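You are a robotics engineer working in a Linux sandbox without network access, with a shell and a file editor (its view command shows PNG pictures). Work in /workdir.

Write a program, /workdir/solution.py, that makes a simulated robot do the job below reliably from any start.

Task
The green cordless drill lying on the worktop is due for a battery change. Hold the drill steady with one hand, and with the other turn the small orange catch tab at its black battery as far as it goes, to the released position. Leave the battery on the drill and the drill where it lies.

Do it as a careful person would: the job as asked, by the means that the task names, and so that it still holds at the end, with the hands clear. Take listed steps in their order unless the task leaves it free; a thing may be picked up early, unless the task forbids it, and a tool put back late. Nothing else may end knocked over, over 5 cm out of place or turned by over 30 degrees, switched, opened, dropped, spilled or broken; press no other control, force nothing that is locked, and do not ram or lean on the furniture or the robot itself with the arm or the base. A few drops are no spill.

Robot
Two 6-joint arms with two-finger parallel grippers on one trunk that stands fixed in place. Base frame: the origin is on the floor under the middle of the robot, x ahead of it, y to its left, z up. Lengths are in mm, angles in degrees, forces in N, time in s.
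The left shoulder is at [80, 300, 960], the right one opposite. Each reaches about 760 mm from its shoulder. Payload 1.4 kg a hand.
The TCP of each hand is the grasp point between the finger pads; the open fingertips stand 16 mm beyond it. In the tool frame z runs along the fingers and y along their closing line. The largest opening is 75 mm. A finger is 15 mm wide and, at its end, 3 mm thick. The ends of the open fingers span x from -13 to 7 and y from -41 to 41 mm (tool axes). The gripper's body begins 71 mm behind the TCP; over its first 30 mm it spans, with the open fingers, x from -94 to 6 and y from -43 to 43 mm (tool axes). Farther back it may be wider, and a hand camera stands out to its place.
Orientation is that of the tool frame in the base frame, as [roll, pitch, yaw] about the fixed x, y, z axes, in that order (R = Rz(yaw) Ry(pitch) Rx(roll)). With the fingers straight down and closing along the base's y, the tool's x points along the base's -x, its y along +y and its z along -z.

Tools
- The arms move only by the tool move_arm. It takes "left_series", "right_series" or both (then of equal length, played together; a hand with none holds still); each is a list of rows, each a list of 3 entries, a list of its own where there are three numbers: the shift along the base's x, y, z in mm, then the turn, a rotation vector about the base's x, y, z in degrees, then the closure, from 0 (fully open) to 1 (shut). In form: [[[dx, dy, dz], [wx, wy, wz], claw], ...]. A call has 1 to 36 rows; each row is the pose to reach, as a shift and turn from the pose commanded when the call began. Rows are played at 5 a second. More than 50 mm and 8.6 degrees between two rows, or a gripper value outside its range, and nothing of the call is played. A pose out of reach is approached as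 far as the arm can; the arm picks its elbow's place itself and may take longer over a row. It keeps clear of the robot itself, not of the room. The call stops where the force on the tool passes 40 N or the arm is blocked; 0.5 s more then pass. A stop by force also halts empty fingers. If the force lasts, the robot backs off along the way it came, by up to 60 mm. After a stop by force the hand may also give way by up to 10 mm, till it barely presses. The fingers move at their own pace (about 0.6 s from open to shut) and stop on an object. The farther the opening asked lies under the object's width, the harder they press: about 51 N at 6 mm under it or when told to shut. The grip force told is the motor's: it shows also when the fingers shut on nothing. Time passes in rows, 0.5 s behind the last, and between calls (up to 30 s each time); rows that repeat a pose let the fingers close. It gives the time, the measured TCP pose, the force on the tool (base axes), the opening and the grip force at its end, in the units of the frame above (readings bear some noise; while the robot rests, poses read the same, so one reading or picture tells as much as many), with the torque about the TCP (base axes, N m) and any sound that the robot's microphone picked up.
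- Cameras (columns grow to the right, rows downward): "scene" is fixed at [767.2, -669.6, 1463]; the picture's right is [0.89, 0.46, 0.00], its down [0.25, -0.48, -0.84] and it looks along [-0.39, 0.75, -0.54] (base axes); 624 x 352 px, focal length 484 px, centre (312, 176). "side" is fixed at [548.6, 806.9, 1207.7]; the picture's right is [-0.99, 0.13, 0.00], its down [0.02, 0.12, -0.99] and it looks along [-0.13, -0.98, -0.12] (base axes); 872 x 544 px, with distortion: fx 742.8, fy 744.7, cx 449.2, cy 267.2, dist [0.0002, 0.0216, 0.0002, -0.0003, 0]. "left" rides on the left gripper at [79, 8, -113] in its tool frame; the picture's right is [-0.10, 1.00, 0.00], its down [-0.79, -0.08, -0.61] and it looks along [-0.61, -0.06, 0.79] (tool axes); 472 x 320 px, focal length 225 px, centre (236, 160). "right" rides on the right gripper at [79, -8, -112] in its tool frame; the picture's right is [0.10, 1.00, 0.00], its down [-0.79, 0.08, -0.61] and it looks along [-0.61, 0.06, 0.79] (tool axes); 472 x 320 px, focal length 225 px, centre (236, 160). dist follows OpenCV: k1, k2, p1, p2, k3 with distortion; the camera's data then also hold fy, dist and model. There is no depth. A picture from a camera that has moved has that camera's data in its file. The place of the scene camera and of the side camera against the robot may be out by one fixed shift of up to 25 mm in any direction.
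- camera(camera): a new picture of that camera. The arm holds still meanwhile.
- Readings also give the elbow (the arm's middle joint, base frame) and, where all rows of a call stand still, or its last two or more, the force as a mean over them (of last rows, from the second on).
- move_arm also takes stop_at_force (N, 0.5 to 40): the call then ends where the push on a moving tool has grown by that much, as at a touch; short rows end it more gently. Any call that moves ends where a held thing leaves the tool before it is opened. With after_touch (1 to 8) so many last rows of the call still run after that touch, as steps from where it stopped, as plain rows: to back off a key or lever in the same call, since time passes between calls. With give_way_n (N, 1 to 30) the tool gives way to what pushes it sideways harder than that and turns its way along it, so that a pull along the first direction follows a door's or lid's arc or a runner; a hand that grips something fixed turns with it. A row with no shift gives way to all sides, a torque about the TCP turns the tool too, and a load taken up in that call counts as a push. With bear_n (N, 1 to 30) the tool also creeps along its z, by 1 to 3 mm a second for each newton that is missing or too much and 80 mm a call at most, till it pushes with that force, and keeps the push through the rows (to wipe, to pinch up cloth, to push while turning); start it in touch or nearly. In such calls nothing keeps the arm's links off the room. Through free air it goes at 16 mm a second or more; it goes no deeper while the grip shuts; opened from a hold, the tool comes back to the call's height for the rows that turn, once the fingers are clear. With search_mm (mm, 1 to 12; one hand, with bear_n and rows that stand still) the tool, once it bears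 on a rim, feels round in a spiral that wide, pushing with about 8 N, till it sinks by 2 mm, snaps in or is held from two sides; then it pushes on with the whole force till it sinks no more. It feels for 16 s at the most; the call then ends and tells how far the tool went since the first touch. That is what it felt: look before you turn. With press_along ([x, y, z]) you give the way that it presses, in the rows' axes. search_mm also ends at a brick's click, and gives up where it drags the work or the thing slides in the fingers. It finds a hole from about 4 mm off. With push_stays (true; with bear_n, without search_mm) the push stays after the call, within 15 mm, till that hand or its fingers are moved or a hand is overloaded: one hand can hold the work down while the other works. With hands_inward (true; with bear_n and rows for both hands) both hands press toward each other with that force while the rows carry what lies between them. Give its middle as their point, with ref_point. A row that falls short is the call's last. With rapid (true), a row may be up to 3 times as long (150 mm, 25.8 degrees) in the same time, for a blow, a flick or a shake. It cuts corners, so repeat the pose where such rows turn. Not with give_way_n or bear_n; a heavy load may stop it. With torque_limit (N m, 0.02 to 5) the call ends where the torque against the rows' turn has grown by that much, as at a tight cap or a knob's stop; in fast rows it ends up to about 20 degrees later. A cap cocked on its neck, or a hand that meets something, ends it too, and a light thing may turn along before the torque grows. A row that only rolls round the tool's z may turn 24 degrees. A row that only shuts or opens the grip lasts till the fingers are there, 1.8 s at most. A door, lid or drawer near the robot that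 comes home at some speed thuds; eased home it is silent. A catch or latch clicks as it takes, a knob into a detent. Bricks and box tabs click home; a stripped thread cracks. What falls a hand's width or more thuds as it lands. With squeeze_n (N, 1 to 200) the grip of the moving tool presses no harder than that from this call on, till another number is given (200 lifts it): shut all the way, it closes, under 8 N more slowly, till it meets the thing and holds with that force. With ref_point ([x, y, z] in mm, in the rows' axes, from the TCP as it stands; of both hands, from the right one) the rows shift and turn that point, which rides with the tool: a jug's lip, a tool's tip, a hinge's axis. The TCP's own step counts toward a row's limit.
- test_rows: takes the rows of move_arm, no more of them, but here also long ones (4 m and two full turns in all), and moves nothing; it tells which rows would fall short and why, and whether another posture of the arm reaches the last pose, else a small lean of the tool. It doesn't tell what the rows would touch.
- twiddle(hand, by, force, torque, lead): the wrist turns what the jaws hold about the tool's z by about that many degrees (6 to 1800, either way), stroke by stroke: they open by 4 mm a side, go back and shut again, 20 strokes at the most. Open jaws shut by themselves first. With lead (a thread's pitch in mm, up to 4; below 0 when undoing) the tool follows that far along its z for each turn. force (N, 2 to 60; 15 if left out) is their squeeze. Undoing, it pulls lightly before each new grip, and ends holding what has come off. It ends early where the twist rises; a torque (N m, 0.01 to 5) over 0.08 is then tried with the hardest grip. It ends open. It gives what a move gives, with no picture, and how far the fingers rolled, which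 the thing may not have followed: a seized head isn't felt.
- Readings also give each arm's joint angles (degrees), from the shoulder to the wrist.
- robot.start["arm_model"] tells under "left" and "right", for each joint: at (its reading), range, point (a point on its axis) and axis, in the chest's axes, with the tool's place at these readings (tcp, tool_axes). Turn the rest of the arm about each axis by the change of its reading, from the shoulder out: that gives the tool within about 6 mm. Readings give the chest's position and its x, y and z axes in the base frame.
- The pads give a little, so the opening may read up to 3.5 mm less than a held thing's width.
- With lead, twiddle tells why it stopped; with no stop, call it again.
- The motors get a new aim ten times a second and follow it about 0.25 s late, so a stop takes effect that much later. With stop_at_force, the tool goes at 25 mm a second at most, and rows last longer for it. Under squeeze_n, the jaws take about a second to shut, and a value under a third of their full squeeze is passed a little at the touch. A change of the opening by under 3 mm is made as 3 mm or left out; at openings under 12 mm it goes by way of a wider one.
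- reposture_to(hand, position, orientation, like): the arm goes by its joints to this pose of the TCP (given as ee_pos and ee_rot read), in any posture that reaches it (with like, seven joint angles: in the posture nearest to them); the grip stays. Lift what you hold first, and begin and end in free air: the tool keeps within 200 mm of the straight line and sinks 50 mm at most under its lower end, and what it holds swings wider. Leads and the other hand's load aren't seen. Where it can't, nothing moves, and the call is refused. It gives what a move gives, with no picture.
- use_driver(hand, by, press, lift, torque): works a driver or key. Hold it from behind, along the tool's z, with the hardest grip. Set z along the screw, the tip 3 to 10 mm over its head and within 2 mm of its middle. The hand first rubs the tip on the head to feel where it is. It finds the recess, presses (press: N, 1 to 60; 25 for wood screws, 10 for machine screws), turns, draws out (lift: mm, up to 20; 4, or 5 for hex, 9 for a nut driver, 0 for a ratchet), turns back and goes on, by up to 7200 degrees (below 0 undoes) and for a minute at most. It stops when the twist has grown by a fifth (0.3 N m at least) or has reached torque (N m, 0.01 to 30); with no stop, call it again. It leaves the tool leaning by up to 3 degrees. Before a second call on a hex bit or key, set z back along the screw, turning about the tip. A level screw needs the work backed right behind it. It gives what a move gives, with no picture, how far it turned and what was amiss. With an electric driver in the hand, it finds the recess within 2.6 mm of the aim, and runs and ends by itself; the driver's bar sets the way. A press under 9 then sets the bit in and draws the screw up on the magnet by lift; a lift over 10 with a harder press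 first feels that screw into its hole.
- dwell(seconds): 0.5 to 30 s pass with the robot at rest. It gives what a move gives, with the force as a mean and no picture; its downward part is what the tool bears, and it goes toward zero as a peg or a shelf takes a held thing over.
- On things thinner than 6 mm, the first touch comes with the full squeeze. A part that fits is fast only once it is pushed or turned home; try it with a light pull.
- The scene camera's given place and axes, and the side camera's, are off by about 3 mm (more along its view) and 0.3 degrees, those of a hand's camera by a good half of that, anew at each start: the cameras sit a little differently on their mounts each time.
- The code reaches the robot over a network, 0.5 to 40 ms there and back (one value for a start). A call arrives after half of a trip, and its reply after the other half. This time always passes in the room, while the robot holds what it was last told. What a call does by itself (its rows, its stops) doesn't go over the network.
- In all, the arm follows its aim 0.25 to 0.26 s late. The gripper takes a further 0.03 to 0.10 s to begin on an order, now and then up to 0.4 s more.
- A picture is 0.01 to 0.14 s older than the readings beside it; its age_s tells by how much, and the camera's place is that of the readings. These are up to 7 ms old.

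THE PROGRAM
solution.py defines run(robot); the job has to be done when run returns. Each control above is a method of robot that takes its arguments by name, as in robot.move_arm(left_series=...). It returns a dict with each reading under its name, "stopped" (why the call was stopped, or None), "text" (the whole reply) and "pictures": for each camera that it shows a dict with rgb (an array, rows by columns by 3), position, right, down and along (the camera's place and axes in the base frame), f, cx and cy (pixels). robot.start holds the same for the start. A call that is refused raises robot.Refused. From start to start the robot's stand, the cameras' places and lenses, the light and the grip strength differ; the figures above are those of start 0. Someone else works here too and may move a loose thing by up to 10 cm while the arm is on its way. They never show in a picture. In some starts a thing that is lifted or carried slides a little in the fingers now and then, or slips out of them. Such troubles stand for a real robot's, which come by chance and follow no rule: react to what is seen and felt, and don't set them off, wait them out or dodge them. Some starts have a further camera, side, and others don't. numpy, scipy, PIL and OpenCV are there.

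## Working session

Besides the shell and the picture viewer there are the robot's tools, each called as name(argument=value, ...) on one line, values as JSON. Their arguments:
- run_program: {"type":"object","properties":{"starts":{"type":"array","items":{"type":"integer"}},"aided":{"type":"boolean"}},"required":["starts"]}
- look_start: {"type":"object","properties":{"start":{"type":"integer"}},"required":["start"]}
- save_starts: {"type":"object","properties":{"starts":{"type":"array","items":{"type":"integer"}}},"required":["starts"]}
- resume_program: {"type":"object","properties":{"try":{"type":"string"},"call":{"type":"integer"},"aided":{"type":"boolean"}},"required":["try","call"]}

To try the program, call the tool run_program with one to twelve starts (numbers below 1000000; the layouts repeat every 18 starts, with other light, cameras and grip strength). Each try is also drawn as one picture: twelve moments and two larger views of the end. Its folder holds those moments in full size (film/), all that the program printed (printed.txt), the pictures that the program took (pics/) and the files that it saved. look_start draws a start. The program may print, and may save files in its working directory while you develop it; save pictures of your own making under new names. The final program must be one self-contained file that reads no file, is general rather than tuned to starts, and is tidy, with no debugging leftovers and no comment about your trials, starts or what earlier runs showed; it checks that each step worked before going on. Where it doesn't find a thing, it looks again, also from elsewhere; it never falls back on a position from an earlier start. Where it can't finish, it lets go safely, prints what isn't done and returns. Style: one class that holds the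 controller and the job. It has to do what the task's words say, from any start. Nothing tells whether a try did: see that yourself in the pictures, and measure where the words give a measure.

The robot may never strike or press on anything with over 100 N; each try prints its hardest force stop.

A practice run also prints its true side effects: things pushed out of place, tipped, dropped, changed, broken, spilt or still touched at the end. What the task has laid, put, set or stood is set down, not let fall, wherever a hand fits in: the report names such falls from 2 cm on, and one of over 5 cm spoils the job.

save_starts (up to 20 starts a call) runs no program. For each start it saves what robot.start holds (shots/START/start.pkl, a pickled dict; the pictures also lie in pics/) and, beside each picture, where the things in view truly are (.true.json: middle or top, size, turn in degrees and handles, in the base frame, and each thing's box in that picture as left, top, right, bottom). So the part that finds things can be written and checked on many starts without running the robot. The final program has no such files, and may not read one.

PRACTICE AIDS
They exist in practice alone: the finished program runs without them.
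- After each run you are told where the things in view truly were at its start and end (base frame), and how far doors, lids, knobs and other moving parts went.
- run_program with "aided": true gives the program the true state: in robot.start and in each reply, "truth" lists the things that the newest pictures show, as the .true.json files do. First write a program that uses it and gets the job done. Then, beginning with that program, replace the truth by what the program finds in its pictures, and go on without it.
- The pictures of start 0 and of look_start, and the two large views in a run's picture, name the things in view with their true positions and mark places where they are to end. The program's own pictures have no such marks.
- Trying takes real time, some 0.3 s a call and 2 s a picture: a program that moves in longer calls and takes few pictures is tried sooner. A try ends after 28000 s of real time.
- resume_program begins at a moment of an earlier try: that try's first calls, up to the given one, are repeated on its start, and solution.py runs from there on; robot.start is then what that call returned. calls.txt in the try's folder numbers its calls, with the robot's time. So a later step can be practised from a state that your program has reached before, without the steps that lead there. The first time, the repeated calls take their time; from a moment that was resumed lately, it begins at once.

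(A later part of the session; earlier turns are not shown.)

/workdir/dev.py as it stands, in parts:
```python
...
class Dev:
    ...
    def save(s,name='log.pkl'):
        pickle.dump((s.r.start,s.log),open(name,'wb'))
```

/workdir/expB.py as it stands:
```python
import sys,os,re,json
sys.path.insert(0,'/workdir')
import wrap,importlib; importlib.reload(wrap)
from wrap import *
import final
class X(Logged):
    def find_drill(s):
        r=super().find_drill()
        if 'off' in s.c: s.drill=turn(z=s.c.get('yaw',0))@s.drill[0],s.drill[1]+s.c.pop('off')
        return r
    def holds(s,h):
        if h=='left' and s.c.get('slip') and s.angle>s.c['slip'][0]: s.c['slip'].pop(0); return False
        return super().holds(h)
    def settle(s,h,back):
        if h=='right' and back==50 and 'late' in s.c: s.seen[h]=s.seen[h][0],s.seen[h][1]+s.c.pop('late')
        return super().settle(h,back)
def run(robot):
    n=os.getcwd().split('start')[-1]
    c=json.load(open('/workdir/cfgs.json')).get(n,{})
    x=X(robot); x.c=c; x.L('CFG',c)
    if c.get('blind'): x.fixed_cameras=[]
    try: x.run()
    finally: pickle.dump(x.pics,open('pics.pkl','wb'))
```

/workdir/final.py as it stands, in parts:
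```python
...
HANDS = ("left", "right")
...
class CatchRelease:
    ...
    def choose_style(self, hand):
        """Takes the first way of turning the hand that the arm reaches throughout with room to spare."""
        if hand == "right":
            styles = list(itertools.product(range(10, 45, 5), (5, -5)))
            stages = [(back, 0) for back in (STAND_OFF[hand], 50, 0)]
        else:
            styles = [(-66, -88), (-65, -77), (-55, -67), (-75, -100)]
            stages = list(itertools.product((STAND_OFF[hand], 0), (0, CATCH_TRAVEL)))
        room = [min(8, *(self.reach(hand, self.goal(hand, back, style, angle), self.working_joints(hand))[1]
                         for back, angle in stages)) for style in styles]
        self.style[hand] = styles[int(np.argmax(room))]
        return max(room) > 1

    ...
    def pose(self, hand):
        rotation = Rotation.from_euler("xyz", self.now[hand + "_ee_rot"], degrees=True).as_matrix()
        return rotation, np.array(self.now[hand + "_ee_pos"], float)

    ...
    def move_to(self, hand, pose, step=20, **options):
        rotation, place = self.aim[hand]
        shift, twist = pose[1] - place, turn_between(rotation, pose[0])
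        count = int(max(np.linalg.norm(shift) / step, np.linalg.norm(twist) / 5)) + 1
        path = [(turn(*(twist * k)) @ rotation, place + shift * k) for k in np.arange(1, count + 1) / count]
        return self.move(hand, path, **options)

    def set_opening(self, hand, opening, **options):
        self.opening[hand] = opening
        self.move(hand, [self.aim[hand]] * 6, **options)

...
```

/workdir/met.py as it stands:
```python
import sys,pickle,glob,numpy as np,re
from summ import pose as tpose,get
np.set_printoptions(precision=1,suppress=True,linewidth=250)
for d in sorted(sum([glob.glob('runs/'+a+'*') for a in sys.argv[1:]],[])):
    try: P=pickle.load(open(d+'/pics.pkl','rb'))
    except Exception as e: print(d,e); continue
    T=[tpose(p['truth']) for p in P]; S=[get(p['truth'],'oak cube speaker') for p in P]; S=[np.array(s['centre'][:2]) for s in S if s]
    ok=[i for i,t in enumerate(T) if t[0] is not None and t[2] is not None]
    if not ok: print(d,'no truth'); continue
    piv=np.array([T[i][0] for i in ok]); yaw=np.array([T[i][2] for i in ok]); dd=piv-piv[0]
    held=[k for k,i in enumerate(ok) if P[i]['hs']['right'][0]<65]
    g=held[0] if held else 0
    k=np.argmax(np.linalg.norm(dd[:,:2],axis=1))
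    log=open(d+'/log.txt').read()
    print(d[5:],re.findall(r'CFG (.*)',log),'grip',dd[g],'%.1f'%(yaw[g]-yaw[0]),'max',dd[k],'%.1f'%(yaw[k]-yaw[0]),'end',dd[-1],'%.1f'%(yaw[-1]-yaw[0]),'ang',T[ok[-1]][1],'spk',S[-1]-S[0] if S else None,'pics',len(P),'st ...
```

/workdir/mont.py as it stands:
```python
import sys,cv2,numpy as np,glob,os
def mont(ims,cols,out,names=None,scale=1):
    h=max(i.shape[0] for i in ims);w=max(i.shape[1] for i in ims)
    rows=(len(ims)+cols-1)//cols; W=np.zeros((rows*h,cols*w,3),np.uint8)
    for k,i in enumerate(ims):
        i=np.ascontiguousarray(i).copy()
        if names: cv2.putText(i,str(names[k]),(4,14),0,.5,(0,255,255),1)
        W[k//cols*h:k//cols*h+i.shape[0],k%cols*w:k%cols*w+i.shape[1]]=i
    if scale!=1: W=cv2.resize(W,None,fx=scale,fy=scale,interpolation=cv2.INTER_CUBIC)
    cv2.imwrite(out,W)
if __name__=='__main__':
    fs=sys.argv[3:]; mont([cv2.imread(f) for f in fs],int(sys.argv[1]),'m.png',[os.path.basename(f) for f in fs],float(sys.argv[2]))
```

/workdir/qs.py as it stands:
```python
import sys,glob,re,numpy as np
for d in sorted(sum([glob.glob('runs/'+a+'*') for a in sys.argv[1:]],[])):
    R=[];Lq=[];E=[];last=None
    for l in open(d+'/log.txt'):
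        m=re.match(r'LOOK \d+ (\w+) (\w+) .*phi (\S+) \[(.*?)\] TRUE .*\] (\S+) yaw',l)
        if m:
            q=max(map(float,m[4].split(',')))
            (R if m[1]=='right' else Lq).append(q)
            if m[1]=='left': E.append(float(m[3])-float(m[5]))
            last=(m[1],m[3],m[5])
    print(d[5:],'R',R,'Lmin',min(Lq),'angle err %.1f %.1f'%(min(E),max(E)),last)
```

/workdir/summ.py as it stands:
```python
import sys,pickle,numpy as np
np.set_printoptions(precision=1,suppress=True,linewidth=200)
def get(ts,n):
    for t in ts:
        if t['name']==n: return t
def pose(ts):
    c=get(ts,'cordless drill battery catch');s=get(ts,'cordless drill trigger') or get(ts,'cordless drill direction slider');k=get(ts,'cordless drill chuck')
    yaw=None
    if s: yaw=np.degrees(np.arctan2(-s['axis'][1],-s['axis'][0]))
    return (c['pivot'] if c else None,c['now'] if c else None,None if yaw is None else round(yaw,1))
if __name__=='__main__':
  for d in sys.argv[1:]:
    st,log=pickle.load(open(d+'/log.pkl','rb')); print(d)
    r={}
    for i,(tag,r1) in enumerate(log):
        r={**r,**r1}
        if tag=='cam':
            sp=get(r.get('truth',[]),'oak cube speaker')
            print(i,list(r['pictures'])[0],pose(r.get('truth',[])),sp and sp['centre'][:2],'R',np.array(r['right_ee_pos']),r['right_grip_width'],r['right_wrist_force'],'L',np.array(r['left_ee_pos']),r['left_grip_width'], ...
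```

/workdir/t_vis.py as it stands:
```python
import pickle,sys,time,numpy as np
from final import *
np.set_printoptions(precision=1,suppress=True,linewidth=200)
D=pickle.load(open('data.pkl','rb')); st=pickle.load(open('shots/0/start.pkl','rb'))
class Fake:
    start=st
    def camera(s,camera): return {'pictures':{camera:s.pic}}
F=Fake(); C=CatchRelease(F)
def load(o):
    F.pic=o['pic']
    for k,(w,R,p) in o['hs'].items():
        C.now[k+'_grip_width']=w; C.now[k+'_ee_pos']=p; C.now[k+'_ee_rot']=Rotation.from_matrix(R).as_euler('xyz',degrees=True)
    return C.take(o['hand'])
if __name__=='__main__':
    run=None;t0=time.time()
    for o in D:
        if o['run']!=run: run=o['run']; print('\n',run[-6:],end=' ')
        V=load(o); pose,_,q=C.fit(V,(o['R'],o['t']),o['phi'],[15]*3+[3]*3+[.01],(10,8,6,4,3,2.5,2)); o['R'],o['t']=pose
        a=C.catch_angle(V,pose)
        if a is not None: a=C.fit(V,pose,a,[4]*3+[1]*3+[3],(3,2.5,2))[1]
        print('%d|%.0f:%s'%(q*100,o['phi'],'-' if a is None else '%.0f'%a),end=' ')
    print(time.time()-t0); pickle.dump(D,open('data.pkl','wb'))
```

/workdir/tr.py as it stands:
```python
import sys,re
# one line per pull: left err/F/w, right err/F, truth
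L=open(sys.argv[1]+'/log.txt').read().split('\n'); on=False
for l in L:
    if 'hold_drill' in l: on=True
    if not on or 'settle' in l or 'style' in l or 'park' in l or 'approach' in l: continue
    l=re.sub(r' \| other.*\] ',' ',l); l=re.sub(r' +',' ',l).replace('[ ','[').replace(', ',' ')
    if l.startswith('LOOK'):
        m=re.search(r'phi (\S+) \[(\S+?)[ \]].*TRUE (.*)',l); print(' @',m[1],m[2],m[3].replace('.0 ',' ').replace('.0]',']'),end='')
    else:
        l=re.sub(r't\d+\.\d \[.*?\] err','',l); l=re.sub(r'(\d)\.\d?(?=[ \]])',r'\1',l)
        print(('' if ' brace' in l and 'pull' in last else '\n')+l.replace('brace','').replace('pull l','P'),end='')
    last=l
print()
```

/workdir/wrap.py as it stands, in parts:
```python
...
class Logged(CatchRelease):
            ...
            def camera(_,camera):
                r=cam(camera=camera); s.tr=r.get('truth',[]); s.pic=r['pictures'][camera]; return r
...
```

run_program(starts=[100,101,102,103], aided=true)

```text
start 100: the program ran to its end; ended at 101 s after 99 calls; force stops 0; side effects: none; picture: runs/015_start100/film.png
truly, at the start (base frame, mm): cordless drill middle [507.0, -109.0, 948.0], turned 177.0 degrees; cordless drill battery catch middle [498.0, 6.0, 948.0], turned to 0.0 degrees (shut 0.0, open 60.0); spanner middle [395.0, -512.0, 924.0], turned -96.0 degrees; audio jack middle [528.0, 198.0, 926.0], turned -70.0 degrees; boring bit middle [562.0, 326.0, 931.0], turned -90.0 degrees; safety goggles middle [510.0, -591.0, 957.0], turned -90.0 degrees; boring bit middle [590.0, 326.0, 933.0], turned -90.0 degrees; clear bit tray middle [590.0, 312.0, 940.0], turned -90.0 degrees; boring bit middle [618.0, 326.0, 934.0], turned -90.0 degrees; hex key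 middle [385.0, -178.0, 922.0], turned -80.0 degrees; glue gun power switch middle [558.0, -359.0, 982.0], turned to -7.0 degrees (shut -7.0, open 7.0); drill battery middle [456.0, -16.0, 948.0], turned -156.0 degrees; glue gun middle [598.0, -391.0, 948.0], turned 34.0 degrees; drill press chuck guard middle [582.0, 535.0, 1236.0], turned to 0.0 degrees (shut 0.0, open 85.0); moisture meter middle [509.0, -772.0, 933.0], turned 8.0 degrees; cross screwdriver middle [405.0, -861.0, 935.0], turned -82.0 degrees
truly, at the end (base frame, mm): cordless drill middle [509.0, -113.0, 948.0], turned 173.0 degrees; cordless drill battery catch middle [540.0, -6.0, 948.0], turned to 60.0 degrees (shut 0.0, open 60.0); hex key middle [385.0, -178.0, 922.0], turned -80.0 degrees; glue gun power switch middle [558.0, -359.0, 982.0], turned to -7.0 degrees (shut -7.0, open 7.0); spanner middle [395.0, -512.0, 924.0], turned -96.0 degrees; cordless drill direction slider middle [532.0, -198.0, 948.0], slid to 0.0 (shut 0.0, open 14.0); audio jack middle [528.0, 198.0, 926.0], turned -70.0 degrees; boring bit middle [562.0, 326.0, 931.0], turned -90.0 degrees; cordless drill trigger middle [521.0, -120.0, 948.0], slid to -0.0 (shut 0.0, open 8.0); glue gun middle [598.0, -391.0, 948.0], turned 34.0 degrees; boring bit middle [590.0, 326.0, 933.0], turned -90.0 degrees; clear bit tray middle [590.0, 312.0, 940.0], turned -90.0 degrees; drill battery middle [462.0, -17.0, 948.0], turned -155.0 degrees; boring bit middle [618.0, 326.0, 934.0], turned -90.0 degrees; safety goggles middle [510.0, -591.0, 957.0], turned -90.0 degrees; drill press chuck guard middle [582.0, 535.0, 1236.0], turned to 0.0 degrees (shut 0.0, open 85.0)
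truly, parts that move: cordless drill battery catch turns from 0 (shut) to 60 (open) degrees: 0 at the start, 0 to 60 on the way, 60 at the end; glue gun power switch turns from -7 (shut) to 7 (open) degrees: -7 at the start, -7 to -7 on the way, -7 at the end; drill press chuck guard turns from 0 (shut) to 85 (open) degrees: 0 at the start, 0 to 0 on the way, 0 at the end; drill press chuck turns from 0 (shut) to 360 (open) degrees: 0 at the start, 0 to 0 on the way, 0 at the end; cordless drill trigger slides from 0 (shut) to 8 (open) mm: -0 at the start, -0 to -0 on the way, -0 at the end; cordless drill chuck turns from 0 (shut) to 360 (open) degrees: -0 at the start, -0 to -0 on the way, -0 at the end; cordless drill direction slider slides from 0 (shut) to 14 (open) mm: 0 at the start, 0 to 0 on the way, 0 at the end
Done: the catch is at its released stop, and the hands are clear.

start 101: the program ran to its end; ended at 110 s after 101 calls; force stops 0; side effects: none; picture: runs/015_start101/film.png
truly, at the start (base frame, mm): cordless drill middle [507.0, -59.0, 948.0], turned 177.0 degrees; cordless drill battery catch middle [498.0, 56.0, 948.0], turned to 0.0 degrees (shut 0.0, open 60.0); spanner middle [395.0, -462.0, 924.0], turned -96.0 degrees; audio jack middle [528.0, 248.0, 926.0], turned -70.0 degrees; safety goggles middle [510.0, -541.0, 957.0], turned -90.0 degrees; boring bit middle [562.0, 376.0, 931.0], turned -90.0 degrees; clear bit tray middle [590.0, 362.0, 940.0], turned -90.0 degrees; boring bit middle [590.0, 376.0, 933.0], turned -90.0 degrees; drill battery middle [456.0, 34.0, 948.0], turned -156.0 degrees; boring bit middle [618.0, 376.0, 934.0], turned -90.0 degrees; glue gun power switch middle [558.0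, -309.0, 982.0], turned to -7.0 degrees (shut -7.0, open 7.0); hex key middle [385.0, -128.0, 922.0], turned -80.0 degrees; glue gun middle [598.0, -341.0, 948.0], turned 34.0 degrees; glue gun trigger middle [592.0, -355.0, 948.0], slid to -0.0 (shut 0.0, open 8.0); cross screwdriver middle [405.0, -811.0, 935.0], turned -82.0 degrees; moisture meter middle [509.0, -722.0, 933.0], turned 8.0 degrees
truly, at the end (base frame, mm): cordless drill middle [509.0, -59.0, 948.0], turned 177.0 degrees; cordless drill battery catch middle [534.0, 49.0, 948.0], turned to 60.0 degrees (shut 0.0, open 60.0); hex key middle [385.0, -128.0, 922.0], turned -80.0 degrees; spanner middle [395.0, -462.0, 924.0], turned -96.0 degrees; glue gun power switch middle [558.0, -309.0, 982.0], turned to -7.0 degrees (shut -7.0, open 7.0); audio jack middle [528.0, 248.0, 926.0], turned -70.0 degrees; boring bit middle [562.0, 376.0, 931.0], turned -90.0 degrees; cordless drill direction slider middle [537.0, -143.0, 948.0], slid to 0.0 (shut 0.0, open 14.0); glue gun middle [598.0, -341.0, 948.0], turned 34.0 degrees; safety goggles middle [510.0, -541.0, 957.0], turned -90.0 degrees; glue gun trigger middle [592.0, -355.0, 948.0], slid to -0.0 (shut 0.0, open 8.0); drill battery middle [457.0, 34.0, 948.0], turned -152.0 degrees; clear bit tray middle [590.0, 362.0, 940.0], turned -90.0 degrees; boring bit middle [590.0, 376.0, 933.0], turned -90.0 degrees; cordless drill trigger middle [521.0, -66.0, 948.0], slid to -0.0 (shut 0.0, open 8.0); boring bit middle [618.0, 376.0, 934.0], turned -90.0 degrees
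truly, parts that move: cordless drill battery catch turns from 0 (shut) to 60 (open) degrees: 0 at the start, 0 to 60 on the way, 60 at the end; glue gun power switch turns from -7 (shut) to 7 (open) degrees: -7 at the start, -7 to -7 on the way, -7 at the end; glue gun trigger slides from 0 (shut) to 8 (open) mm: -0 at the start, -0 to -0 on the way, -0 at the end; cordless drill direction slider slides from 0 (shut) to 14 (open) mm: 0 at the start, 0 to 0 on the way, 0 at the end; cordless drill trigger slides from 0 (shut) to 8 (open) mm: -0 at the start, -0 to -0 on the way, -0 at the end; cordless drill chuck turns from 0 (shut) to 360 (open) degrees: -0 at the start, -0 to -0 on the way, 0 at the end
Taking the tab again, because the tab is not between the fingers.
Done: the catch is at its released stop, and the hands are clear.

start 102: the program ran to its end; ended at 98 s after 98 calls; force stops 0; side effects: none; picture: runs/015_start102/film.png
truly, at the start (base frame, mm): cordless drill middle [557.0, -109.0, 948.0], turned 177.0 degrees; cordless drill battery catch middle [548.0, 6.0, 948.0], turned to 0.0 degrees (shut 0.0, open 60.0); hex key middle [435.0, -178.0, 922.0], turned -80.0 degrees; spanner middle [445.0, -512.0, 924.0], turned -96.0 degrees; audio jack middle [578.0, 198.0, 926.0], turned -70.0 degrees; glue gun power switch middle [608.0, -359.0, 982.0], turned to -7.0 degrees (shut -7.0, open 7.0); cordless drill trigger middle [569.0, -117.0, 948.0], slid to -0.0 (shut 0.0, open 8.0); clear bit tray middle [640.0, 312.0, 940.0], turned -90.0 degrees; glue gun middle [648.0, -391.0, 948.0], turned 34.0 degrees; drill battery middle [506.0, -16.0, 948.0], turned -156.0 degrees; safety goggles middle [560.0, -591.0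, 957.0], turned -90.0 degrees; cordless drill chuck middle [669.0, -128.0, 948.0], turned to -0.0 degrees (shut 0.0, open 360.0)
truly, at the end (base frame, mm): cordless drill middle [557.0, -114.0, 948.0], turned 179.0 degrees; cordless drill battery catch middle [589.0, -7.0, 948.0], turned to 60.0 degrees (shut 0.0, open 60.0); hex key middle [435.0, -178.0, 922.0], turned -80.0 degrees; spanner middle [445.0, -512.0, 924.0], turned -96.0 degrees; cordless drill direction slider middle [580.0, -199.0, 948.0], slid to 0.0 (shut 0.0, open 14.0); glue gun power switch middle [608.0, -359.0, 982.0], turned to -7.0 degrees (shut -7.0, open 7.0); audio jack middle [578.0, 198.0, 926.0], turned -70.0 degrees; cordless drill trigger middle [569.0, -121.0, 948.0], slid to -0.0 (shut 0.0, open 8.0); boring bit middle [612.0, 326.0, 931.0], turned -90.0 degrees; glue gun middle [648.0, -391.0, 948.0], turned 34.0 degrees; drill battery middle [511.0, -17.0, 948.0], turned -157.0 degrees; boring bit middle [640.0, 326.0, 933.0], turned -90.0 degrees; clear bit tray middle [640.0, 312.0, 940.0], turned -90.0 degrees; safety goggles middle [560.0, -591.0, 957.0], turned -90.0 degrees; boring bit middle [668.0, 326.0, 934.0], turned -90.0 degrees; drill press chuck guard middle [632.0, 535.0, 1236.0], turned to 0.0 degrees (shut 0.0, open 85.0)
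truly, parts that move: cordless drill battery catch turns from 0 (shut) to 60 (open) degrees: 0 at the start, 0 to 60 on the way, 60 at the end; glue gun power switch turns from -7 (shut) to 7 (open) degrees: -7 at the start, -7 to -7 on the way, -7 at the end; cordless drill trigger slides from 0 (shut) to 8 (open) mm: -0 at the start, -0 to -0 on the way, -0 at the end; cordless drill chuck turns from 0 (shut) to 360 (open) degrees: -0 at the start, -0 to -0 on the way, -0 at the end; drill press chuck guard turns from 0 (shut) to 85 (open) degrees: 0 at the start, 0 to 0 on the way, 0 at the end; cordless drill direction slider slides from 0 (shut) to 14 (open) mm: 0 at the start, 0 to 0 on the way, 0 at the end
Done: the catch is at its released stop, and the hands are clear.

start 103: the program ran to its end; ended at 107 s after 103 calls; force stops 0; side effects: none; picture: runs/015_start103/film.png
truly, at the start (base frame, mm): cordless drill middle [507.0, -109.0, 948.0], turned 177.0 degrees; cordless drill battery catch middle [498.0, 6.0, 948.0], turned to 0.0 degrees (shut 0.0, open 60.0); spanner middle [395.0, -512.0, 924.0], turned -96.0 degrees; audio jack middle [528.0, 198.0, 926.0], turned -70.0 degrees; boring bit middle [562.0, 326.0, 931.0], turned -90.0 degrees; safety goggles middle [510.0, -591.0, 957.0], turned -90.0 degrees; boring bit middle [590.0, 326.0, 933.0], turned -90.0 degrees; clear bit tray middle [590.0, 312.0, 940.0], turned -90.0 degrees; hex key middle [385.0, -178.0, 922.0], turned -80.0 degrees; glue gun power switch middle [558.0, -359.0, 982.0], turned to -7.0 degrees (shut -7.0, open 7.0); boring bit middle [618.0, 326.0, 934.0], turned -90.0 degrees; glue gun middle [598.0, -391.0, 948.0], turned 34.0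 degrees; drill battery middle [456.0, -16.0, 948.0], turned -156.0 degrees; cordless drill direction slider middle [535.0, -194.0, 948.0], slid to 0.0 (shut 0.0, open 14.0); drill press chuck guard middle [582.0, 535.0, 1236.0], turned to 0.0 degrees (shut 0.0, open 85.0); moisture meter middle [509.0, -772.0, 933.0], turned 8.0 degrees
truly, at the end (base frame, mm): cordless drill middle [508.0, -114.0, 948.0], turned 179.0 degrees; cordless drill battery catch middle [540.0, -8.0, 948.0], turned to 60.0 degrees (shut 0.0, open 60.0); hex key middle [385.0, -178.0, 922.0], turned -80.0 degrees; cordless drill direction slider middle [531.0, -200.0, 948.0], slid to 0.0 (shut 0.0, open 14.0); glue gun power switch middle [558.0, -359.0, 982.0], turned to -7.0 degrees (shut -7.0, open 7.0); spanner middle [395.0, -512.0, 924.0], turned -96.0 degrees; audio jack middle [528.0, 198.0, 926.0], turned -70.0 degrees; boring bit middle [562.0, 326.0, 931.0], turned -90.0 degrees; cordless drill trigger middle [520.0, -122.0, 948.0], slid to -0.0 (shut 0.0, open 8.0); glue gun middle [598.0, -391.0, 948.0], turned 34.0 degrees; boring bit middle [590.0, 326.0, 933.0], turned -90.0 degrees; clear bit tray middle [590.0, 312.0, 940.0], turned -90.0 degrees; drill battery middle [462.0, -18.0, 948.0], turned -156.0 degrees; boring bit middle [618.0, 326.0, 934.0], turned -90.0 degrees; safety goggles middle [510.0, -591.0, 957.0], turned -90.0 degrees; cordless drill chuck middle [619.0, -139.0, 948.0], turned to -0.1 degrees (shut 0.0, open 360.0)
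truly, parts that move: cordless drill battery catch turns from 0 (shut) to 60 (open) degrees: 0 at the start, 0 to 60 on the way, 60 at the end; glue gun power switch turns from -7 (shut) to 7 (open) degrees: -7 at the start, -7 to -7 on the way, -7 at the end; cordless drill direction slider slides from 0 (shut) to 14 (open) mm: 0 at the start, 0 to 0 on the way, 0 at the end; drill press chuck guard turns from 0 (shut) to 85 (open) degrees: 0 at the start, 0 to 0 on the way, 0 at the end; cordless drill trigger slides from 0 (shut) to 8 (open) mm: -0 at the start, -0 to -0 on the way, -0 at the end; cordless drill chuck turns from 0 (shut) to 360 (open) degrees: -0 at the start, -0.1 to -0 on the way, -0.1 at the end
Done: the catch is at its released stop, and the hands are clear.
```

```bash
cd /workdir && python3 met.py 015; python3 qs.py 015; python3 tr.py runs/015_start101 | tail -32; python3 tr.py runs/015_start100 | tail -14
```

```text
015_start100 ['{}'] grip [1. 0. 1.] -0.6 max [ 6. -3.  0.] -2.4 end [ 6. -3.  0.] -2.4 ang 60.0 spk [ 3. -3.] pics 27 stops 0 101
015_start101 ["{'slip': [30]}"] grip [-1.  2.  0.] 1.8 max [-1.  2.  0.] 1.8 end [2. 1. 0.] 0.5 ang 60.0 spk [0. 0.] pics 28 stops 0 109
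015_start102 ['{}'] grip [1. 0. 1.] 0.0 max [ 5. -4.  0.] -3.1 end [ 5. -4.  0.] -3.1 ang 60.0 spk [ 3. -4.] pics 27 stops 1 97
015_start103 ['{}'] grip [-1.  0.  1.] 0.0 max [ 6. -5.  0.] -3.1 end [ 6. -5.  0.] -3.1 ang 60.0 spk [ 2. -3.] pics 28 stops 0 107
015_start100 R [0.85, 0.77, 0.79, 0.76, 0.73, 0.71, 0.86] Lmin 0.72 angle err -1.0 1.0 ('right', '59.9', '60.0')
015_start101 R [0.86, 0.88, 0.79, 0.83, 0.86] Lmin 0.69 angle err -0.4 0.9 ('right', '59.8', '60.0')
015_start102 R [0.85, 0.81, 0.78, 0.74, 0.8, 0.79, 0.75, 0.87] Lmin 0.66 angle err -1.1 0.4 ('right', '60.0', '60.0')
015_start103 R [0.78, 0.84, 0.82, 0.75, 0.73, 0.72, 0.73, 0.89] Lmin 0.75 angle err -0.4 0.8 ('right', '60.2', '60.0')
  r  [-0 1 44 ] [2 -3 0] F [0 0 14] w 52 39 
  r  [-0 1 50] [2 -3 0] F [0 0 17] w 52 39  @ 0.0 0.83 [508 24 948] -0 yaw 21.7 spk [620 9] @ 0.1 0.85 [508 24 948] 0 yaw 21.7 spk [620 9] @ 0.4 0.81 [508 24 948] 0 yaw 21.7 spk [620 9] @ -0.1 0.89 [508 24 948] 0 yaw 21.7 spk [620 9] @ 0.1 0.88 [508 24 948] 0 yaw 21.7 spk [620 9]
 release_catch l  [-0 2 -0] [0 0 0] F [-1 -0 1] w 19 16 
  r  [5 1 49] [3 -4 -2 ] F [3 2 18] w 53 41 
 P  [-5 0 -0] [0 0 -0] F [-8 1 0] w 19 16   r  [5 2 49] [3 -4 -1] F [-7 -4 13] w 53 41  @ 4.2 0.91 [509 24 948] 3.5 yaw 21.2 spk [620 9]
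 P  [-8 -0 -0] [0 0 -1] F [-6 1 -0] w 19 16   r  [5 4 49] [4 -4 -0] F [-5 -4 13] w 53 41  @ 6.0 0.89 [509 24 948] 5.5 yaw 21.2 spk [620 9]
 P  [-11 -1 -0] [0 0 -2] F [-9 3 0] w 20 16   r  [5 4 49] [4 -4 -0] F [-4 -3 12] w 53 41  @ 7.9 0.91 [509 23 948] 7.5 yaw 21.2 spk [620 9]
 P  [-12 -1 -0] [0 0 -2] F [-8 2 1] w 20 16   r  [6 4 49] [4 -4 -0] F [0 -1 15] w 53 41  @ 10.8 0.9 [510 22 948] 10.3 yaw 20.4 spk [620 9]
 P  [-10 -0 -0] [0 0 -1] F [-8 2 0] w 20 18   r  [7 3 49] [4 -4 -1] F [-0 -1 16] w 53 41  @ 16.9 0.89 [510 22 948] 16.6 yaw 20.4 spk [620 9]
 P  [-8 2 -0] [0 0 -1] F [-6 2 2] w 20 19   r  [7 3 49] [4 -4 -1] F [1 0 16] w 53 41  @ 24.5 0.89 [510 22 948] 24.1 yaw 20.4 spk [620 9]
 P  [-7 2 -0] [0 -0 -1] F [-6 2 1] w 20 17   r  [8 3 49] [4 -4 -1] F [2 1 17] w 53 41  @ 30.0 0.86 [510 22 948] 29.4 yaw 20.4 spk [620 9]
 P  [-5 3 0] [0 -0 -0] F [-7 2 -0] w 20 18   r  [8 3 49] [4 -4 -1] F [2 0 16] w 53 41  @ 36.5 0.84 [510 22 948] 35.9 yaw 20.4 spk [620 9]
 let_go l  [-0 0 0] [0 -0 -0 ] F [0 0 -0] w 20 18 
 let_go l  [-0 0 0] [0 -0 -0] F [0 0 0] w 37 0 
 let_go l  [2 -2 -5] [0 0 0] F [3 -1 -1] w 37 0 
 let_go l  [3 -0 -2] [0 -0 0 ] F [5 -0 -0] w 37 0  @ 36.5 0.69 [510 22 948] 36 yaw 20.4 spk [620 9] @ 36.6 0.82 [510 22 948] 36 yaw 20.4 spk [620 9] @ 36.2 0.85 [510 22 948] 36 yaw 20.4 spk [620 9] @ 35.9 0.79 [510 22 948] 36 yaw 20.4 spk [620 9] @ 36.9 0.87 [510 22 948] 36 yaw 20.4 spk [620 9]
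 release_catch l  [-1 2 2] [0 -0 0 ] F [-1 1 1] w 22 12 
  r  [8 1 49] [4 -4 -3] F [2 1 17] w 53 42 
 P  [-2 2 2] [0 -0 -0] F [-9 2 0] w 22 13   r  [8 1 49] [4 -4 -3] F [-3 -3 14] w 53 42  @ 45.9 0.79 [510 23 948] 46.3 yaw 20.4 spk [620 9]
 P  [-1 4 2] [0 -1 -0] F [-5 1 -0] w 22 13   r  [8 2 49] [4 -4 -3] F [-5 -3 14] w 53 41  @ 52.2 0.77 [510 23 948] 51.6 yaw 20.4 spk [620 9]
 P  [-0 4 2] [0 -1 0] F [-11 3 0] w 22 15   r  [8 2 49] [4 -4 -2] F [0 -0 16] w 53 41  @ 58.2 0.76 [510 23 948] 58.1 yaw 20.4 spk [620 9]
 P  [-1 7 3] [0 -0 -0] F [-10 4 0] w 22 14   r  [8 2 49] [4 -4 -2] F [1 0 16] w 53 41  @ 60.3 0.71 [510 23 948] 60 yaw 20.4 spk [620 9]
 P  [-2 8 3] [-0 0 0] F [-14 4 0] w 22 14   r  [8 2 49] [4 -4 -2] F [-0 -1 15] w 53 40  @ 59.8 0.72 [511 23 948] 60 yaw 20.4 spk [620 9]
 let_go l  [0 0 0] [0 -0 0] F [0 0 0] w 22 14 
 let_go l  [-0 0 0] [0 -0 0] F [2 -0 0] w 38 0 
 let_go l  [1 -1 -6] [0 0 0] F [5 -1 -0] w 38 0 
 let_go l  [1 -0 -3] [0 -0 -0] F [6 -0 1] w 38 0 
 let_go r  [0 -0 2] [0 -0 -0] F [4 2 3] w 53 40 
 let_go r  [0 -0 1] [0 -0 -0] F [1 0 1] w 75 0 
 let_go r  [-0 -1 -9] [-0 1 -0] F [-0 1 -1] w 75 0 
 let_go r  [0 0 -5] [-0 0 0] F [8 5 4] w 75 0  @ 59.8 0.86 [511 23 948] 60 yaw 20.4 spk [620 9]

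 P  [-4 6 -0] [0 -0 -0] F [-9 4 0] w 21 17   r  [8 -3 49] [2 -5 -2] F [2 -0 17] w 48 43  @ 43.5 0.77 [515 -31 948] 44 yaw 17.5 spk [620 -41]
 P  [-3 6 -0] [0 -0 -0] F [-10 6 -0] w 21 17   r  [8 -4 49] [2 -5 -2] F [0 -0 16] w 48 43  @ 47.3 0.78 [515 -31 948] 48.3 yaw 17.5 spk [620 -41]
 P  [-1 6 -0] [0 -0 -0] F [-6 4 0] w 21 19   r  [8 -4 49] [2 -5 -2] F [0 -1 16] w 48 43  @ 52.5 0.77 [515 -31 948] 52.8 yaw 17.5 spk [620 -41]
 P  [0 6 -0] [0 -0 -0] F [-8 4 -1] w 21 19   r  [8 -4 49] [1 -5 -2] F [2 -0 18] w 48 43  @ 58.5 0.72 [515 -31 948] 58.7 yaw 17.5 spk [620 -41]
 P  [-0 10 -0] [0 0 0] F [-7 5 0] w 21 19   r  [8 -4 49] [1 -5 -2] F [-0 -0 15] w 48 43  @ 60.0 0.73 [515 -31 948] 60 yaw 17.5 spk [621 -42]
 let_go l  [0 1 0] [0 -0 0 ] F [3 -0 -0] w 21 18 
 let_go l  [0 1 -0] [0 -0 -0] F [0 0 0] w 38 0 
 let_go l  [2 -2 -6] [0 0 0] F [7 -2 -1] w 38 0 
 let_go l  [1 -2 -5] [0 -0 0] F [10 -2 0] w 38 0 
 let_go r  [0 -1 1] [0 -0 -0] F [-8 -5 0] w 48 42 
 let_go r  [0 -0 1] [0 -0 -0] F [-0 -0 0] w 74 0 
 let_go r  [-1 -0 3] [0 -0 -0] F [-6 -3 -2] w 74 0 
 let_go r  [0 -0 -9] [-0 1 0] F [5 4 2] w 74 0  @ 59.9 0.85 [515 -31 948] 60 yaw 17.5 spk [623 -44]
```

View /workdir/runs/015_start100/film.png

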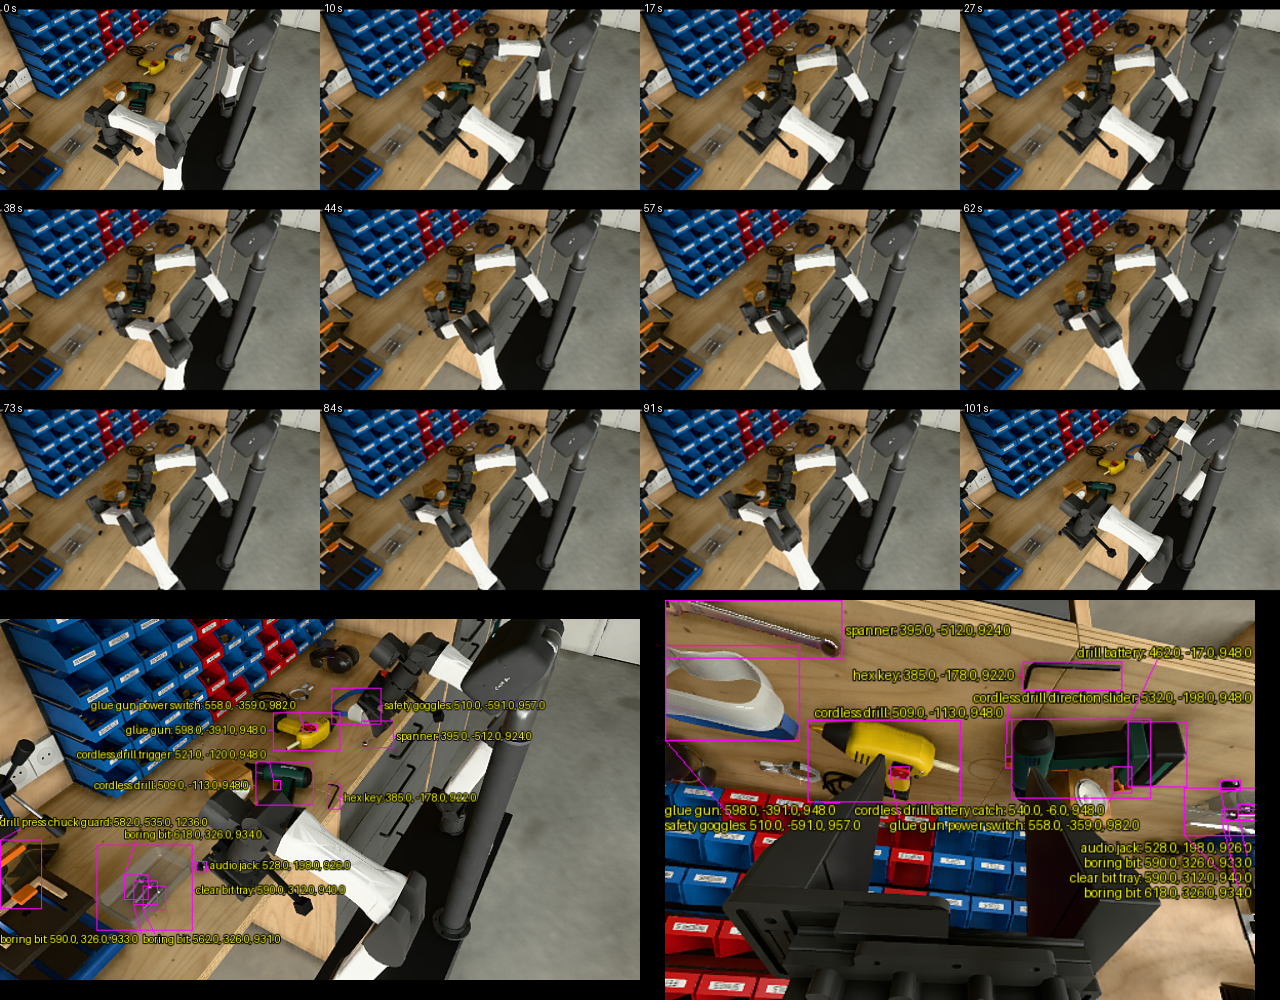

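```bash
cd /workdir && grep -n -B6 -A6 "stopped" runs/015_start102/log.txt | cut -c1-250
```

```text
84-  brace r t74.3 [520.8 -82.8 963.9] err [ 4.9 -3.9 48.4] [ 1.4 -5.2 -1.5] F [2.7, 0.9, 15.0] w 47.9 42.4 | other [606.6   5.9 949.4] [-7.2, 2.0, -0.1] 
85-LOOK 22 left True [566.3 -36.  950.6] [ 0.7 -0.5 -3. ] phi 50.7 [0.69, 0.7] TRUE [564.0, -32.0, 948.0] 51.3 yaw 16.8 spk [670.0, -41.0]
86-  pull l t75.3 [609.3   3.3 949.3] err [ 2.7  4.1 -0.3] [ 0.7 -1.1  0.5] F [-11.2, 2.7, -0.3] w 20.0 16.4 | other [520.8 -82.8 963.9] [2.4, 1.7, 15.0] 
87-  brace r t76.0 [520.7 -82.8 963.9] err [ 4.8 -3.9 48.4] [ 1.2 -5.2 -1.5] F [1.6, 1.1, 15.0] w 47.9 42.5 | other [609.4   3.3 949.5] [-7.6, 2.5, 0.0] 
88-LOOK 23 left True [566.1 -36.6 950.8] [ 0.6 -0.7 -3.2] phi 53.9 [0.66, 0.67] TRUE [564.0, -32.0, 948.0] 55.0 yaw 16.8 spk [670.0, -41.0]
89-  pull l t77.5 [614.6   1.1 950.5] err [6.3 4.9 0.9] [ 0.7 -1.2  1.2] F [5.2, -0.6, 0.7] w 17.3 8.7 | other [520.7 -82.8 963.9] [1.9, 0.7, 16.2] 
90:  brace r t78.5 [520.9 -84.4 966.9] err [ 4.9 -5.5 51.4] [ 1.  -5.4 -1.6] F [2.1, 1.4, 2.8] w 47.9 42.7 | other [617.3   1.2 955.5] [-1.7, 0.3, 0.6] stopped in row 1 (left hand): the held thing left the tool; the commanded pose is now the measured
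91-LOOK 24 left True [566.7 -36.3 950.2] [ 0.8 -0.5 -3.2] phi 59.5 [0.68, 0.69] TRUE [564.0, -32.0, 948.0] 60.0 yaw 16.8 spk [671.0, -42.0]
92-  let_go l t79.5 [617.5   1.5 955.6] err [0.2 0.3 0.1] [-0.  -0.   0.1] F [-2.4, -0.5, -0.6] w 0.0 3.1 | other [520.9 -84.3 967. ] [2.2, 0.6, 2.3] 
93-  let_go l t81.4 [616.    2.2 951. ] err [-1.3  1.  -4.5] [0.1 0.8 0.1] F [1.7, 0.1, 1.0] w 38.0 0.2 | other [520.9 -84.3 967. ] [1.7, 1.1, 1.8] 
94-  let_go l t82.7 [606.7  26.5 956.7] err [  0.1  -1.2 -13. ] [0.6 1.4 0.3] F [13.5, -2.7, -0.1] w 38.0 0.0 | other [520.9 -84.3 967. ] [1.3, -0.5, 1.9] 
95-  let_go l t84.3 [ 561.2   59.3 1023.2] err [-0.1 -1.5 -9.3] [0.6 1.2 0.1] F [-8.8, -0.2, -3.8] w 38.0 0.0 | other [520.8 -84.1 967. ] [2.4, -0.7, 1.8] 
96-LOOK 25 left True [568.7 -32.6 948.9] [ 1.1 -0.7 -3. ] phi 59.9 [0.78, 0.79] TRUE [564.0, -32.0, 948.0] 60.0 yaw 16.8 spk [673.0, -45.0]
```

```bash
cd /workdir && tail -16 runs/015_start100/calls.txt; tail -16 runs/015_start100/log.txt | cut -c1-140; cat show.py; cat > solution.py <<'EOF'
import sys; sys.path.insert(0,'/workdir')
from wrap import *
from PIL import Image
def run(robot):
    st=dict(robot.start); c=CatchRelease.__new__(CatchRelease); c.robot=robot; c.now=st
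    def spk(tag):
        for cam in ('left','scene'):
            r=robot.camera(camera=cam); Image.fromarray(np.asarray(r['pictures'][cam]['rgb'])).save(f'x_{tag}_{cam}.png')
            if cam=='left': s=get(r['truth'],'oak cube speaker')
        print(tag,c.pose('left')[1],s and s['centre'])
    c.aim={h:c.pose(h) for h in HANDS}; c.opening={'left':0,'right':0}
    spk('0')
    c.set_opening('left',38); spk('1')
    R,p=c.pose('left')
    for k in (1,2,3):
        c.move_to('left',(R,p+(-30*R[:,2]+[0,0,6])*k/3),step=8); spk('r%d'%k)
EOF
```

```text
84 77.7 s move_arm
85 77.7 s camera
86 79.0 s move_arm
87 79.7 s move_arm
88 79.7 s camera
89 81.0 s move_arm
90 83.0 s move_arm
91 84.5 s move_arm
92 86.0 s move_arm
93 88.8 s move_arm
94 90.8 s move_arm
95 92.3 s move_arm
96 93.6 s move_arm
97 93.6 s camera
98 97.2 s move_arm
99 101.1 s move_arm
  brace r t77.7 [ 472.3 -103.8  950.9] err [ 8.5 -4.4 49.2] [ 1.9 -5.1 -2.1] F [2.1, -0.1, 18.9] w 48.2 43.7 | other [567.2  -4.5 943.1] [-7
LOOK 24 left True [522.5 -42.6 944.9] [ 1.2  3.3 -0.4] phi 58.5 [0.72, 0.7] TRUE [515.0, -31.0, 948.0] 58.7 yaw 17.5 spk [620.0, -41.0]
  pull l t79.0 [568.2  -6.  943.1] err [-0.9 10.2 -0.3] [0.4 0.  0.1] F [-7.7, 5.2, 0.1] w 21.6 19.1 | other [ 472.4 -103.9  950.8] [2.6, 1.
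  brace r t79.7 [ 472.4 -103.8  950.8] err [ 8.6 -4.7 49.1] [ 1.7 -5.1 -2.1] F [-0.3, -0.3, 15.7] w 48.2 43.5 | other [568.2  -5.9 943. ] [-
LOOK 25 left True [522.3 -43.4 944.5] [ 1.5  3.5 -0.6] phi 60.0 [0.73, 0.73] TRUE [515.0, -31.0, 948.0] 60.0 yaw 17.5 spk [621.0, -42.0]
  let_go l t81.0 [569.   -4.  943.2] err [0.8 1.9 0.2] [ 0.1 -0.3  0. ] F [3.5, -0.1, -0.1] w 21.2 18.5 | other [ 472.4 -103.8  950.8] [0.3,
  let_go l t83.0 [568.2  -4.9 942.5] err [ 0.   1.  -0.5] [ 0.1 -0.3 -0.1] F [0.4, 0.4, 0.6] w 38.5 0.1 | other [ 472.4 -103.7  950.8] [-0.1
  let_go l t84.5 [562.9  18.2 956.2] err [ 2.9 -2.1 -6.3] [0.2 0.2 0.4] F [7.7, -2.4, -1.6] w 38.5 0.0 | other [ 472.4 -103.7  950.8] [1.2, 
  let_go l t86.0 [ 520.4   49.7 1023. ] err [ 1.5 -2.3 -5.4] [ 0.3 -0.1  0.1] F [10.5, -2.9, 0.6] w 38.5 0.0 | other [ 472.4 -103.7  950.8] 
  let_go r t88.8 [ 472.8 -104.8  952.4] err [ 0.4 -1.1  1.6] [ 0.1 -0.2 -0.2] F [-8.2, -5.9, 0.2] w 48.2 42.9 | other [ 520.4   49.7 1022.7]
  let_go r t90.8 [ 473.1 -104.4  952.5] err [ 0.7 -0.7  1.7] [ 0.1 -0.4 -0.2] F [-0.3, -0.3, 0.4] w 74.9 0.1 | other [ 520.3   49.8 1022.7] 
  let_go r t92.3 [ 469.7 -108.7  991.5] err [-1.3 -0.4  3.3] [ 0.  -0.1 -0.2] F [-6.6, -3.2, -2.5] w 74.9 0.0 | other [ 520.3   49.9 1022.7]
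  let_go r t93.6 [ 467.8 -118.  1052.3] err [ 0.9 -0.4 -9.6] [-0.3  1.3  0.2] F [5.1, 4.3, 2.3] w 74.9 0.0 | other [ 520.3   49.9 1022.8] [4
LOOK 26 right True [514.6 -49.  940.1] [-0.4  4.  -6.4] phi 59.9 [0.85, 0.86] TRUE [515.0, -31.0, 948.0] 60.0 yaw 17.5 spk [623.0, -44.0]
  park l t97.2 [ 293.3  300.3 1111.6] err [3.4 0.2 1.6] [-0.5 -0.5 -0.3] F [1.1, -1.0, 2.7] w 38.5 0.1 | other [ 467.9 -118.1 1052.5] [0.8, 
  park r t101.1 [ 295.  -299.  1112.1] err [5.1 0.9 2.1] [-0.1 -0.6  0.9] F [1.0, -0.2, 3.8] w 74.9 0.2 | other [ 293.2  300.3 1111.5] [1.7,
import sys,pickle
from t_vis import *
from mont import mont
P=pickle.load(open(sys.argv[1]+'/pics.pkl','rb')); ims=[]
for n in map(int,sys.argv[3:]):
    o=P[n]; V=load(o); k=float(sys.argv[2])
    im=cv2.resize((255*(np.asarray(o['pic']['rgb'])[...,::-1]/255)**.7).astype('u1'),None,fx=k,fy=k,interpolation=cv2.INTER_CUBIC)
    if o['R'] is not None:
        ol=C.outline(V,C.drill_parts((o['R'],o['t']),o['phi']))
        for p in (C.project(V,ol['points'])[0]+.5)*k: cv2.circle(im,(int(p[0]),int(p[1])),1 if k>1 else 0,(0,255,0),-1)
    cv2.putText(im,str(n),(5,20),0,.7,(0,255,255),2); ims.append(im)
h=max(i.shape[0] for i in ims);w=max(i.shape[1] for i in ims);c=min(len(ims),max(1,1500//w))
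ims=[np.pad(i,((0,h-i.shape[0]),(0,w-i.shape[1]),(0,0))) for i in ims]; ims+=[ims[0]*0]*(-len(ims)%c)
cv2.imwrite('m.png',np.vstack([np.hstack(ims[i:i+c]) for i in range(0,len(ims),c)]))
```

resume_program(try="015_start100", call=89, aided=true)

```text
start 100: the program ran to its end; ended at 87 s after 14 calls; force stops 0; side effects: driver drill is still touched; picture: runs/016_start100/film.png
truly, at the start (base frame, mm): cordless drill middle [507.0, -109.0, 948.0], turned 177.0 degrees; cordless drill battery catch middle [498.0, 6.0, 948.0], turned to 0.0 degrees (shut 0.0, open 60.0); spanner middle [395.0, -512.0, 924.0], turned -96.0 degrees; audio jack middle [528.0, 198.0, 926.0], turned -70.0 degrees; boring bit middle [562.0, 326.0, 931.0], turned -90.0 degrees; safety goggles middle [510.0, -591.0, 957.0], turned -90.0 degrees; boring bit middle [590.0, 326.0, 933.0], turned -90.0 degrees; clear bit tray middle [590.0, 312.0, 940.0], turned -90.0 degrees; boring bit middle [618.0, 326.0, 934.0], turned -90.0 degrees; hex key middle [385.0, -178.0, 922.0], turned -80.0 degrees; glue gun power switch middle [558.0, -359.0, 982.0], turned to -7.0 degrees (shut -7.0, open 7.0); drill battery middle [456.0, -16.0, 948.0], turned -156.0 degrees; glue gun middle [598.0, -391.0, 948.0], turned 34.0 degrees; drill press chuck guard middle [582.0, 535.0, 1236.0], turned to 0.0 degrees (shut 0.0, open 85.0); moisture meter middle [509.0, -772.0, 933.0], turned 8.0 degrees; cross screwdriver middle [405.0, -861.0, 935.0], turned -82.0 degrees
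truly, at the end (base frame, mm): cordless drill middle [509.0, -113.0, 948.0], turned 12.0 degrees; cordless drill battery catch middle [540.0, -6.0, 948.0], turned to 60.0 degrees (shut 0.0, open 60.0); cordless drill trigger middle [521.0, -120.0, 948.0], slid to -0.0 (shut 0.0, open 8.0); drill battery middle [462.0, -17.0, 948.0], turned 13.0 degrees; oak cube speaker middle [623.0, -44.0, 965.0], turned -103.0 degrees; hex key middle [385.0, -178.0, 922.0], turned -80.0 degrees; cordless drill chuck middle [620.0, -136.0, 948.0], turned to -0.0 degrees (shut 0.0, open 360.0); audio jack middle [528.0, 198.0, 926.0], turned -70.0 degrees; glue gun power switch middle [558.0, -359.0, 982.0], turned to -7.0 degrees (shut -7.0, open 7.0); clear bit tray middle [590.0, 312.0, 940.0], turned -90.0 degrees; boring bit middle [562.0, 326.0, 931.0], turned -90.0 degrees; boring bit middle [590.0, 326.0, 933.0], turned -90.0 degrees; glue gun middle [598.0, -391.0, 948.0], turned 34.0 degrees; boring bit middle [618.0, 326.0, 934.0], turned -90.0 degrees; film capacitor middle [899.0, -40.0, 943.0], turned -71.0 degrees; inductor coil middle [902.0, 64.0, 1038.0], turned -103.0 degrees
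truly, parts that move: cordless drill battery catch turns from 0 (shut) to 60 (open) degrees: 0 at the start, 0 to 60 on the way, 60 at the end; glue gun power switch turns from -7 (shut) to 7 (open) degrees: -7 at the start, -7 to -7 on the way, -7 at the end; drill press chuck guard turns from 0 (shut) to 85 (open) degrees: 0 at the start, 0 to 0 on the way, 0 at the end; drill press chuck turns from 0 (shut) to 360 (open) degrees: 0 at the start, 0 to 0 on the way, 0 at the end; cordless drill trigger slides from 0 (shut) to 8 (open) mm: -0 at the start, -0 to -0 on the way, -0 at the end; cordless drill chuck turns from 0 (shut) to 360 (open) degrees: -0 at the start, -0 to -0 on the way, -0 at the end
0 [569.1  -4.2 943.4] [621.0, -42.0, 965.0]
1 [568.4  -5.2 943. ] [623.0, -44.0, 965.0]
r1 [566.5  -0.5 942.8] [623.0, -44.0, 965.0]
r2 [563.6   7.2 947.7] [623.0, -44.0, 965.0]
r3 [561.7  16.2 956.1] [623.0, -44.0, 965.0]
```

```bash
cd /workdir && python3 - <<'EOF'
import cv2,numpy as np
d='runs/016_start100/'
L=[cv2.resize(cv2.imread(d+f'x_{t}_left.png'),None,fx=1.5,fy=1.5,interpolation=cv2.INTER_CUBIC) for t in '01']
im=np.hstack(L); cv2.imwrite('m.png',(255*(im/255)**.7).astype('u1'))
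EOF
```

```text
(no output)
```

View /workdir/m.png

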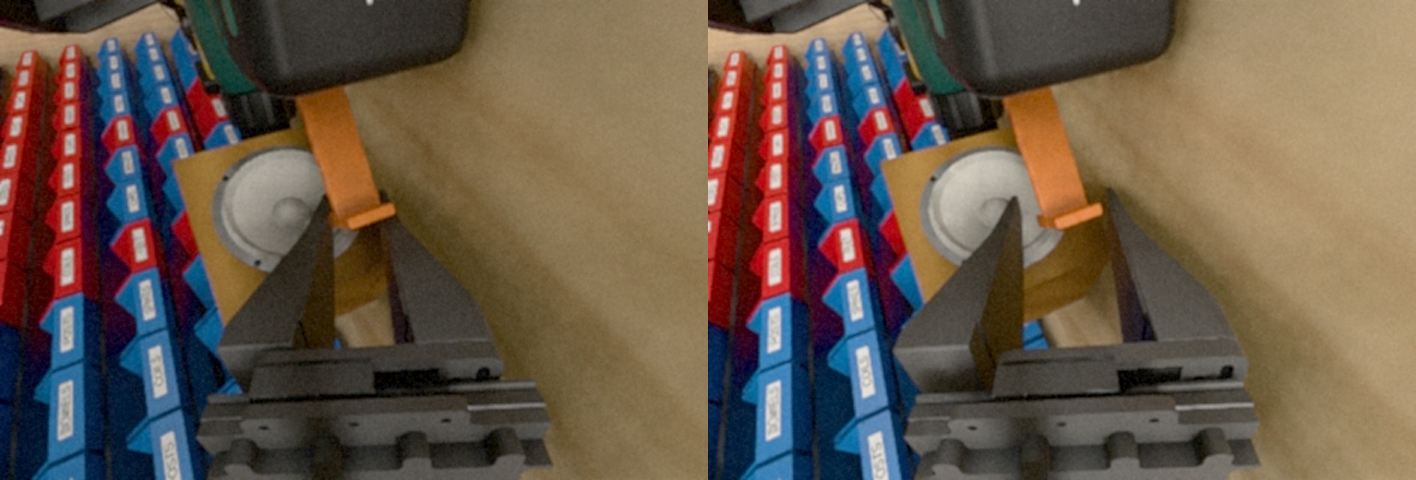

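```bash
cd /workdir && sed -i 's/styles = \[(-66, -88), (-65, -77), (-55, -67), (-75, -100)\]/styles = [(-66, -76), (-55, -67), (-66, -88), (-75, -100)]/' final.py && grep -n "styles = " final.py && echo '{}' > cfgs.json && cp expB.py solution.py
```

```text
277:            styles = list(itertools.product(range(10, 45, 5), (5, -5)))
280:            styles = [(-66, -76), (-55, -67), (-66, -88), (-75, -100)]
```

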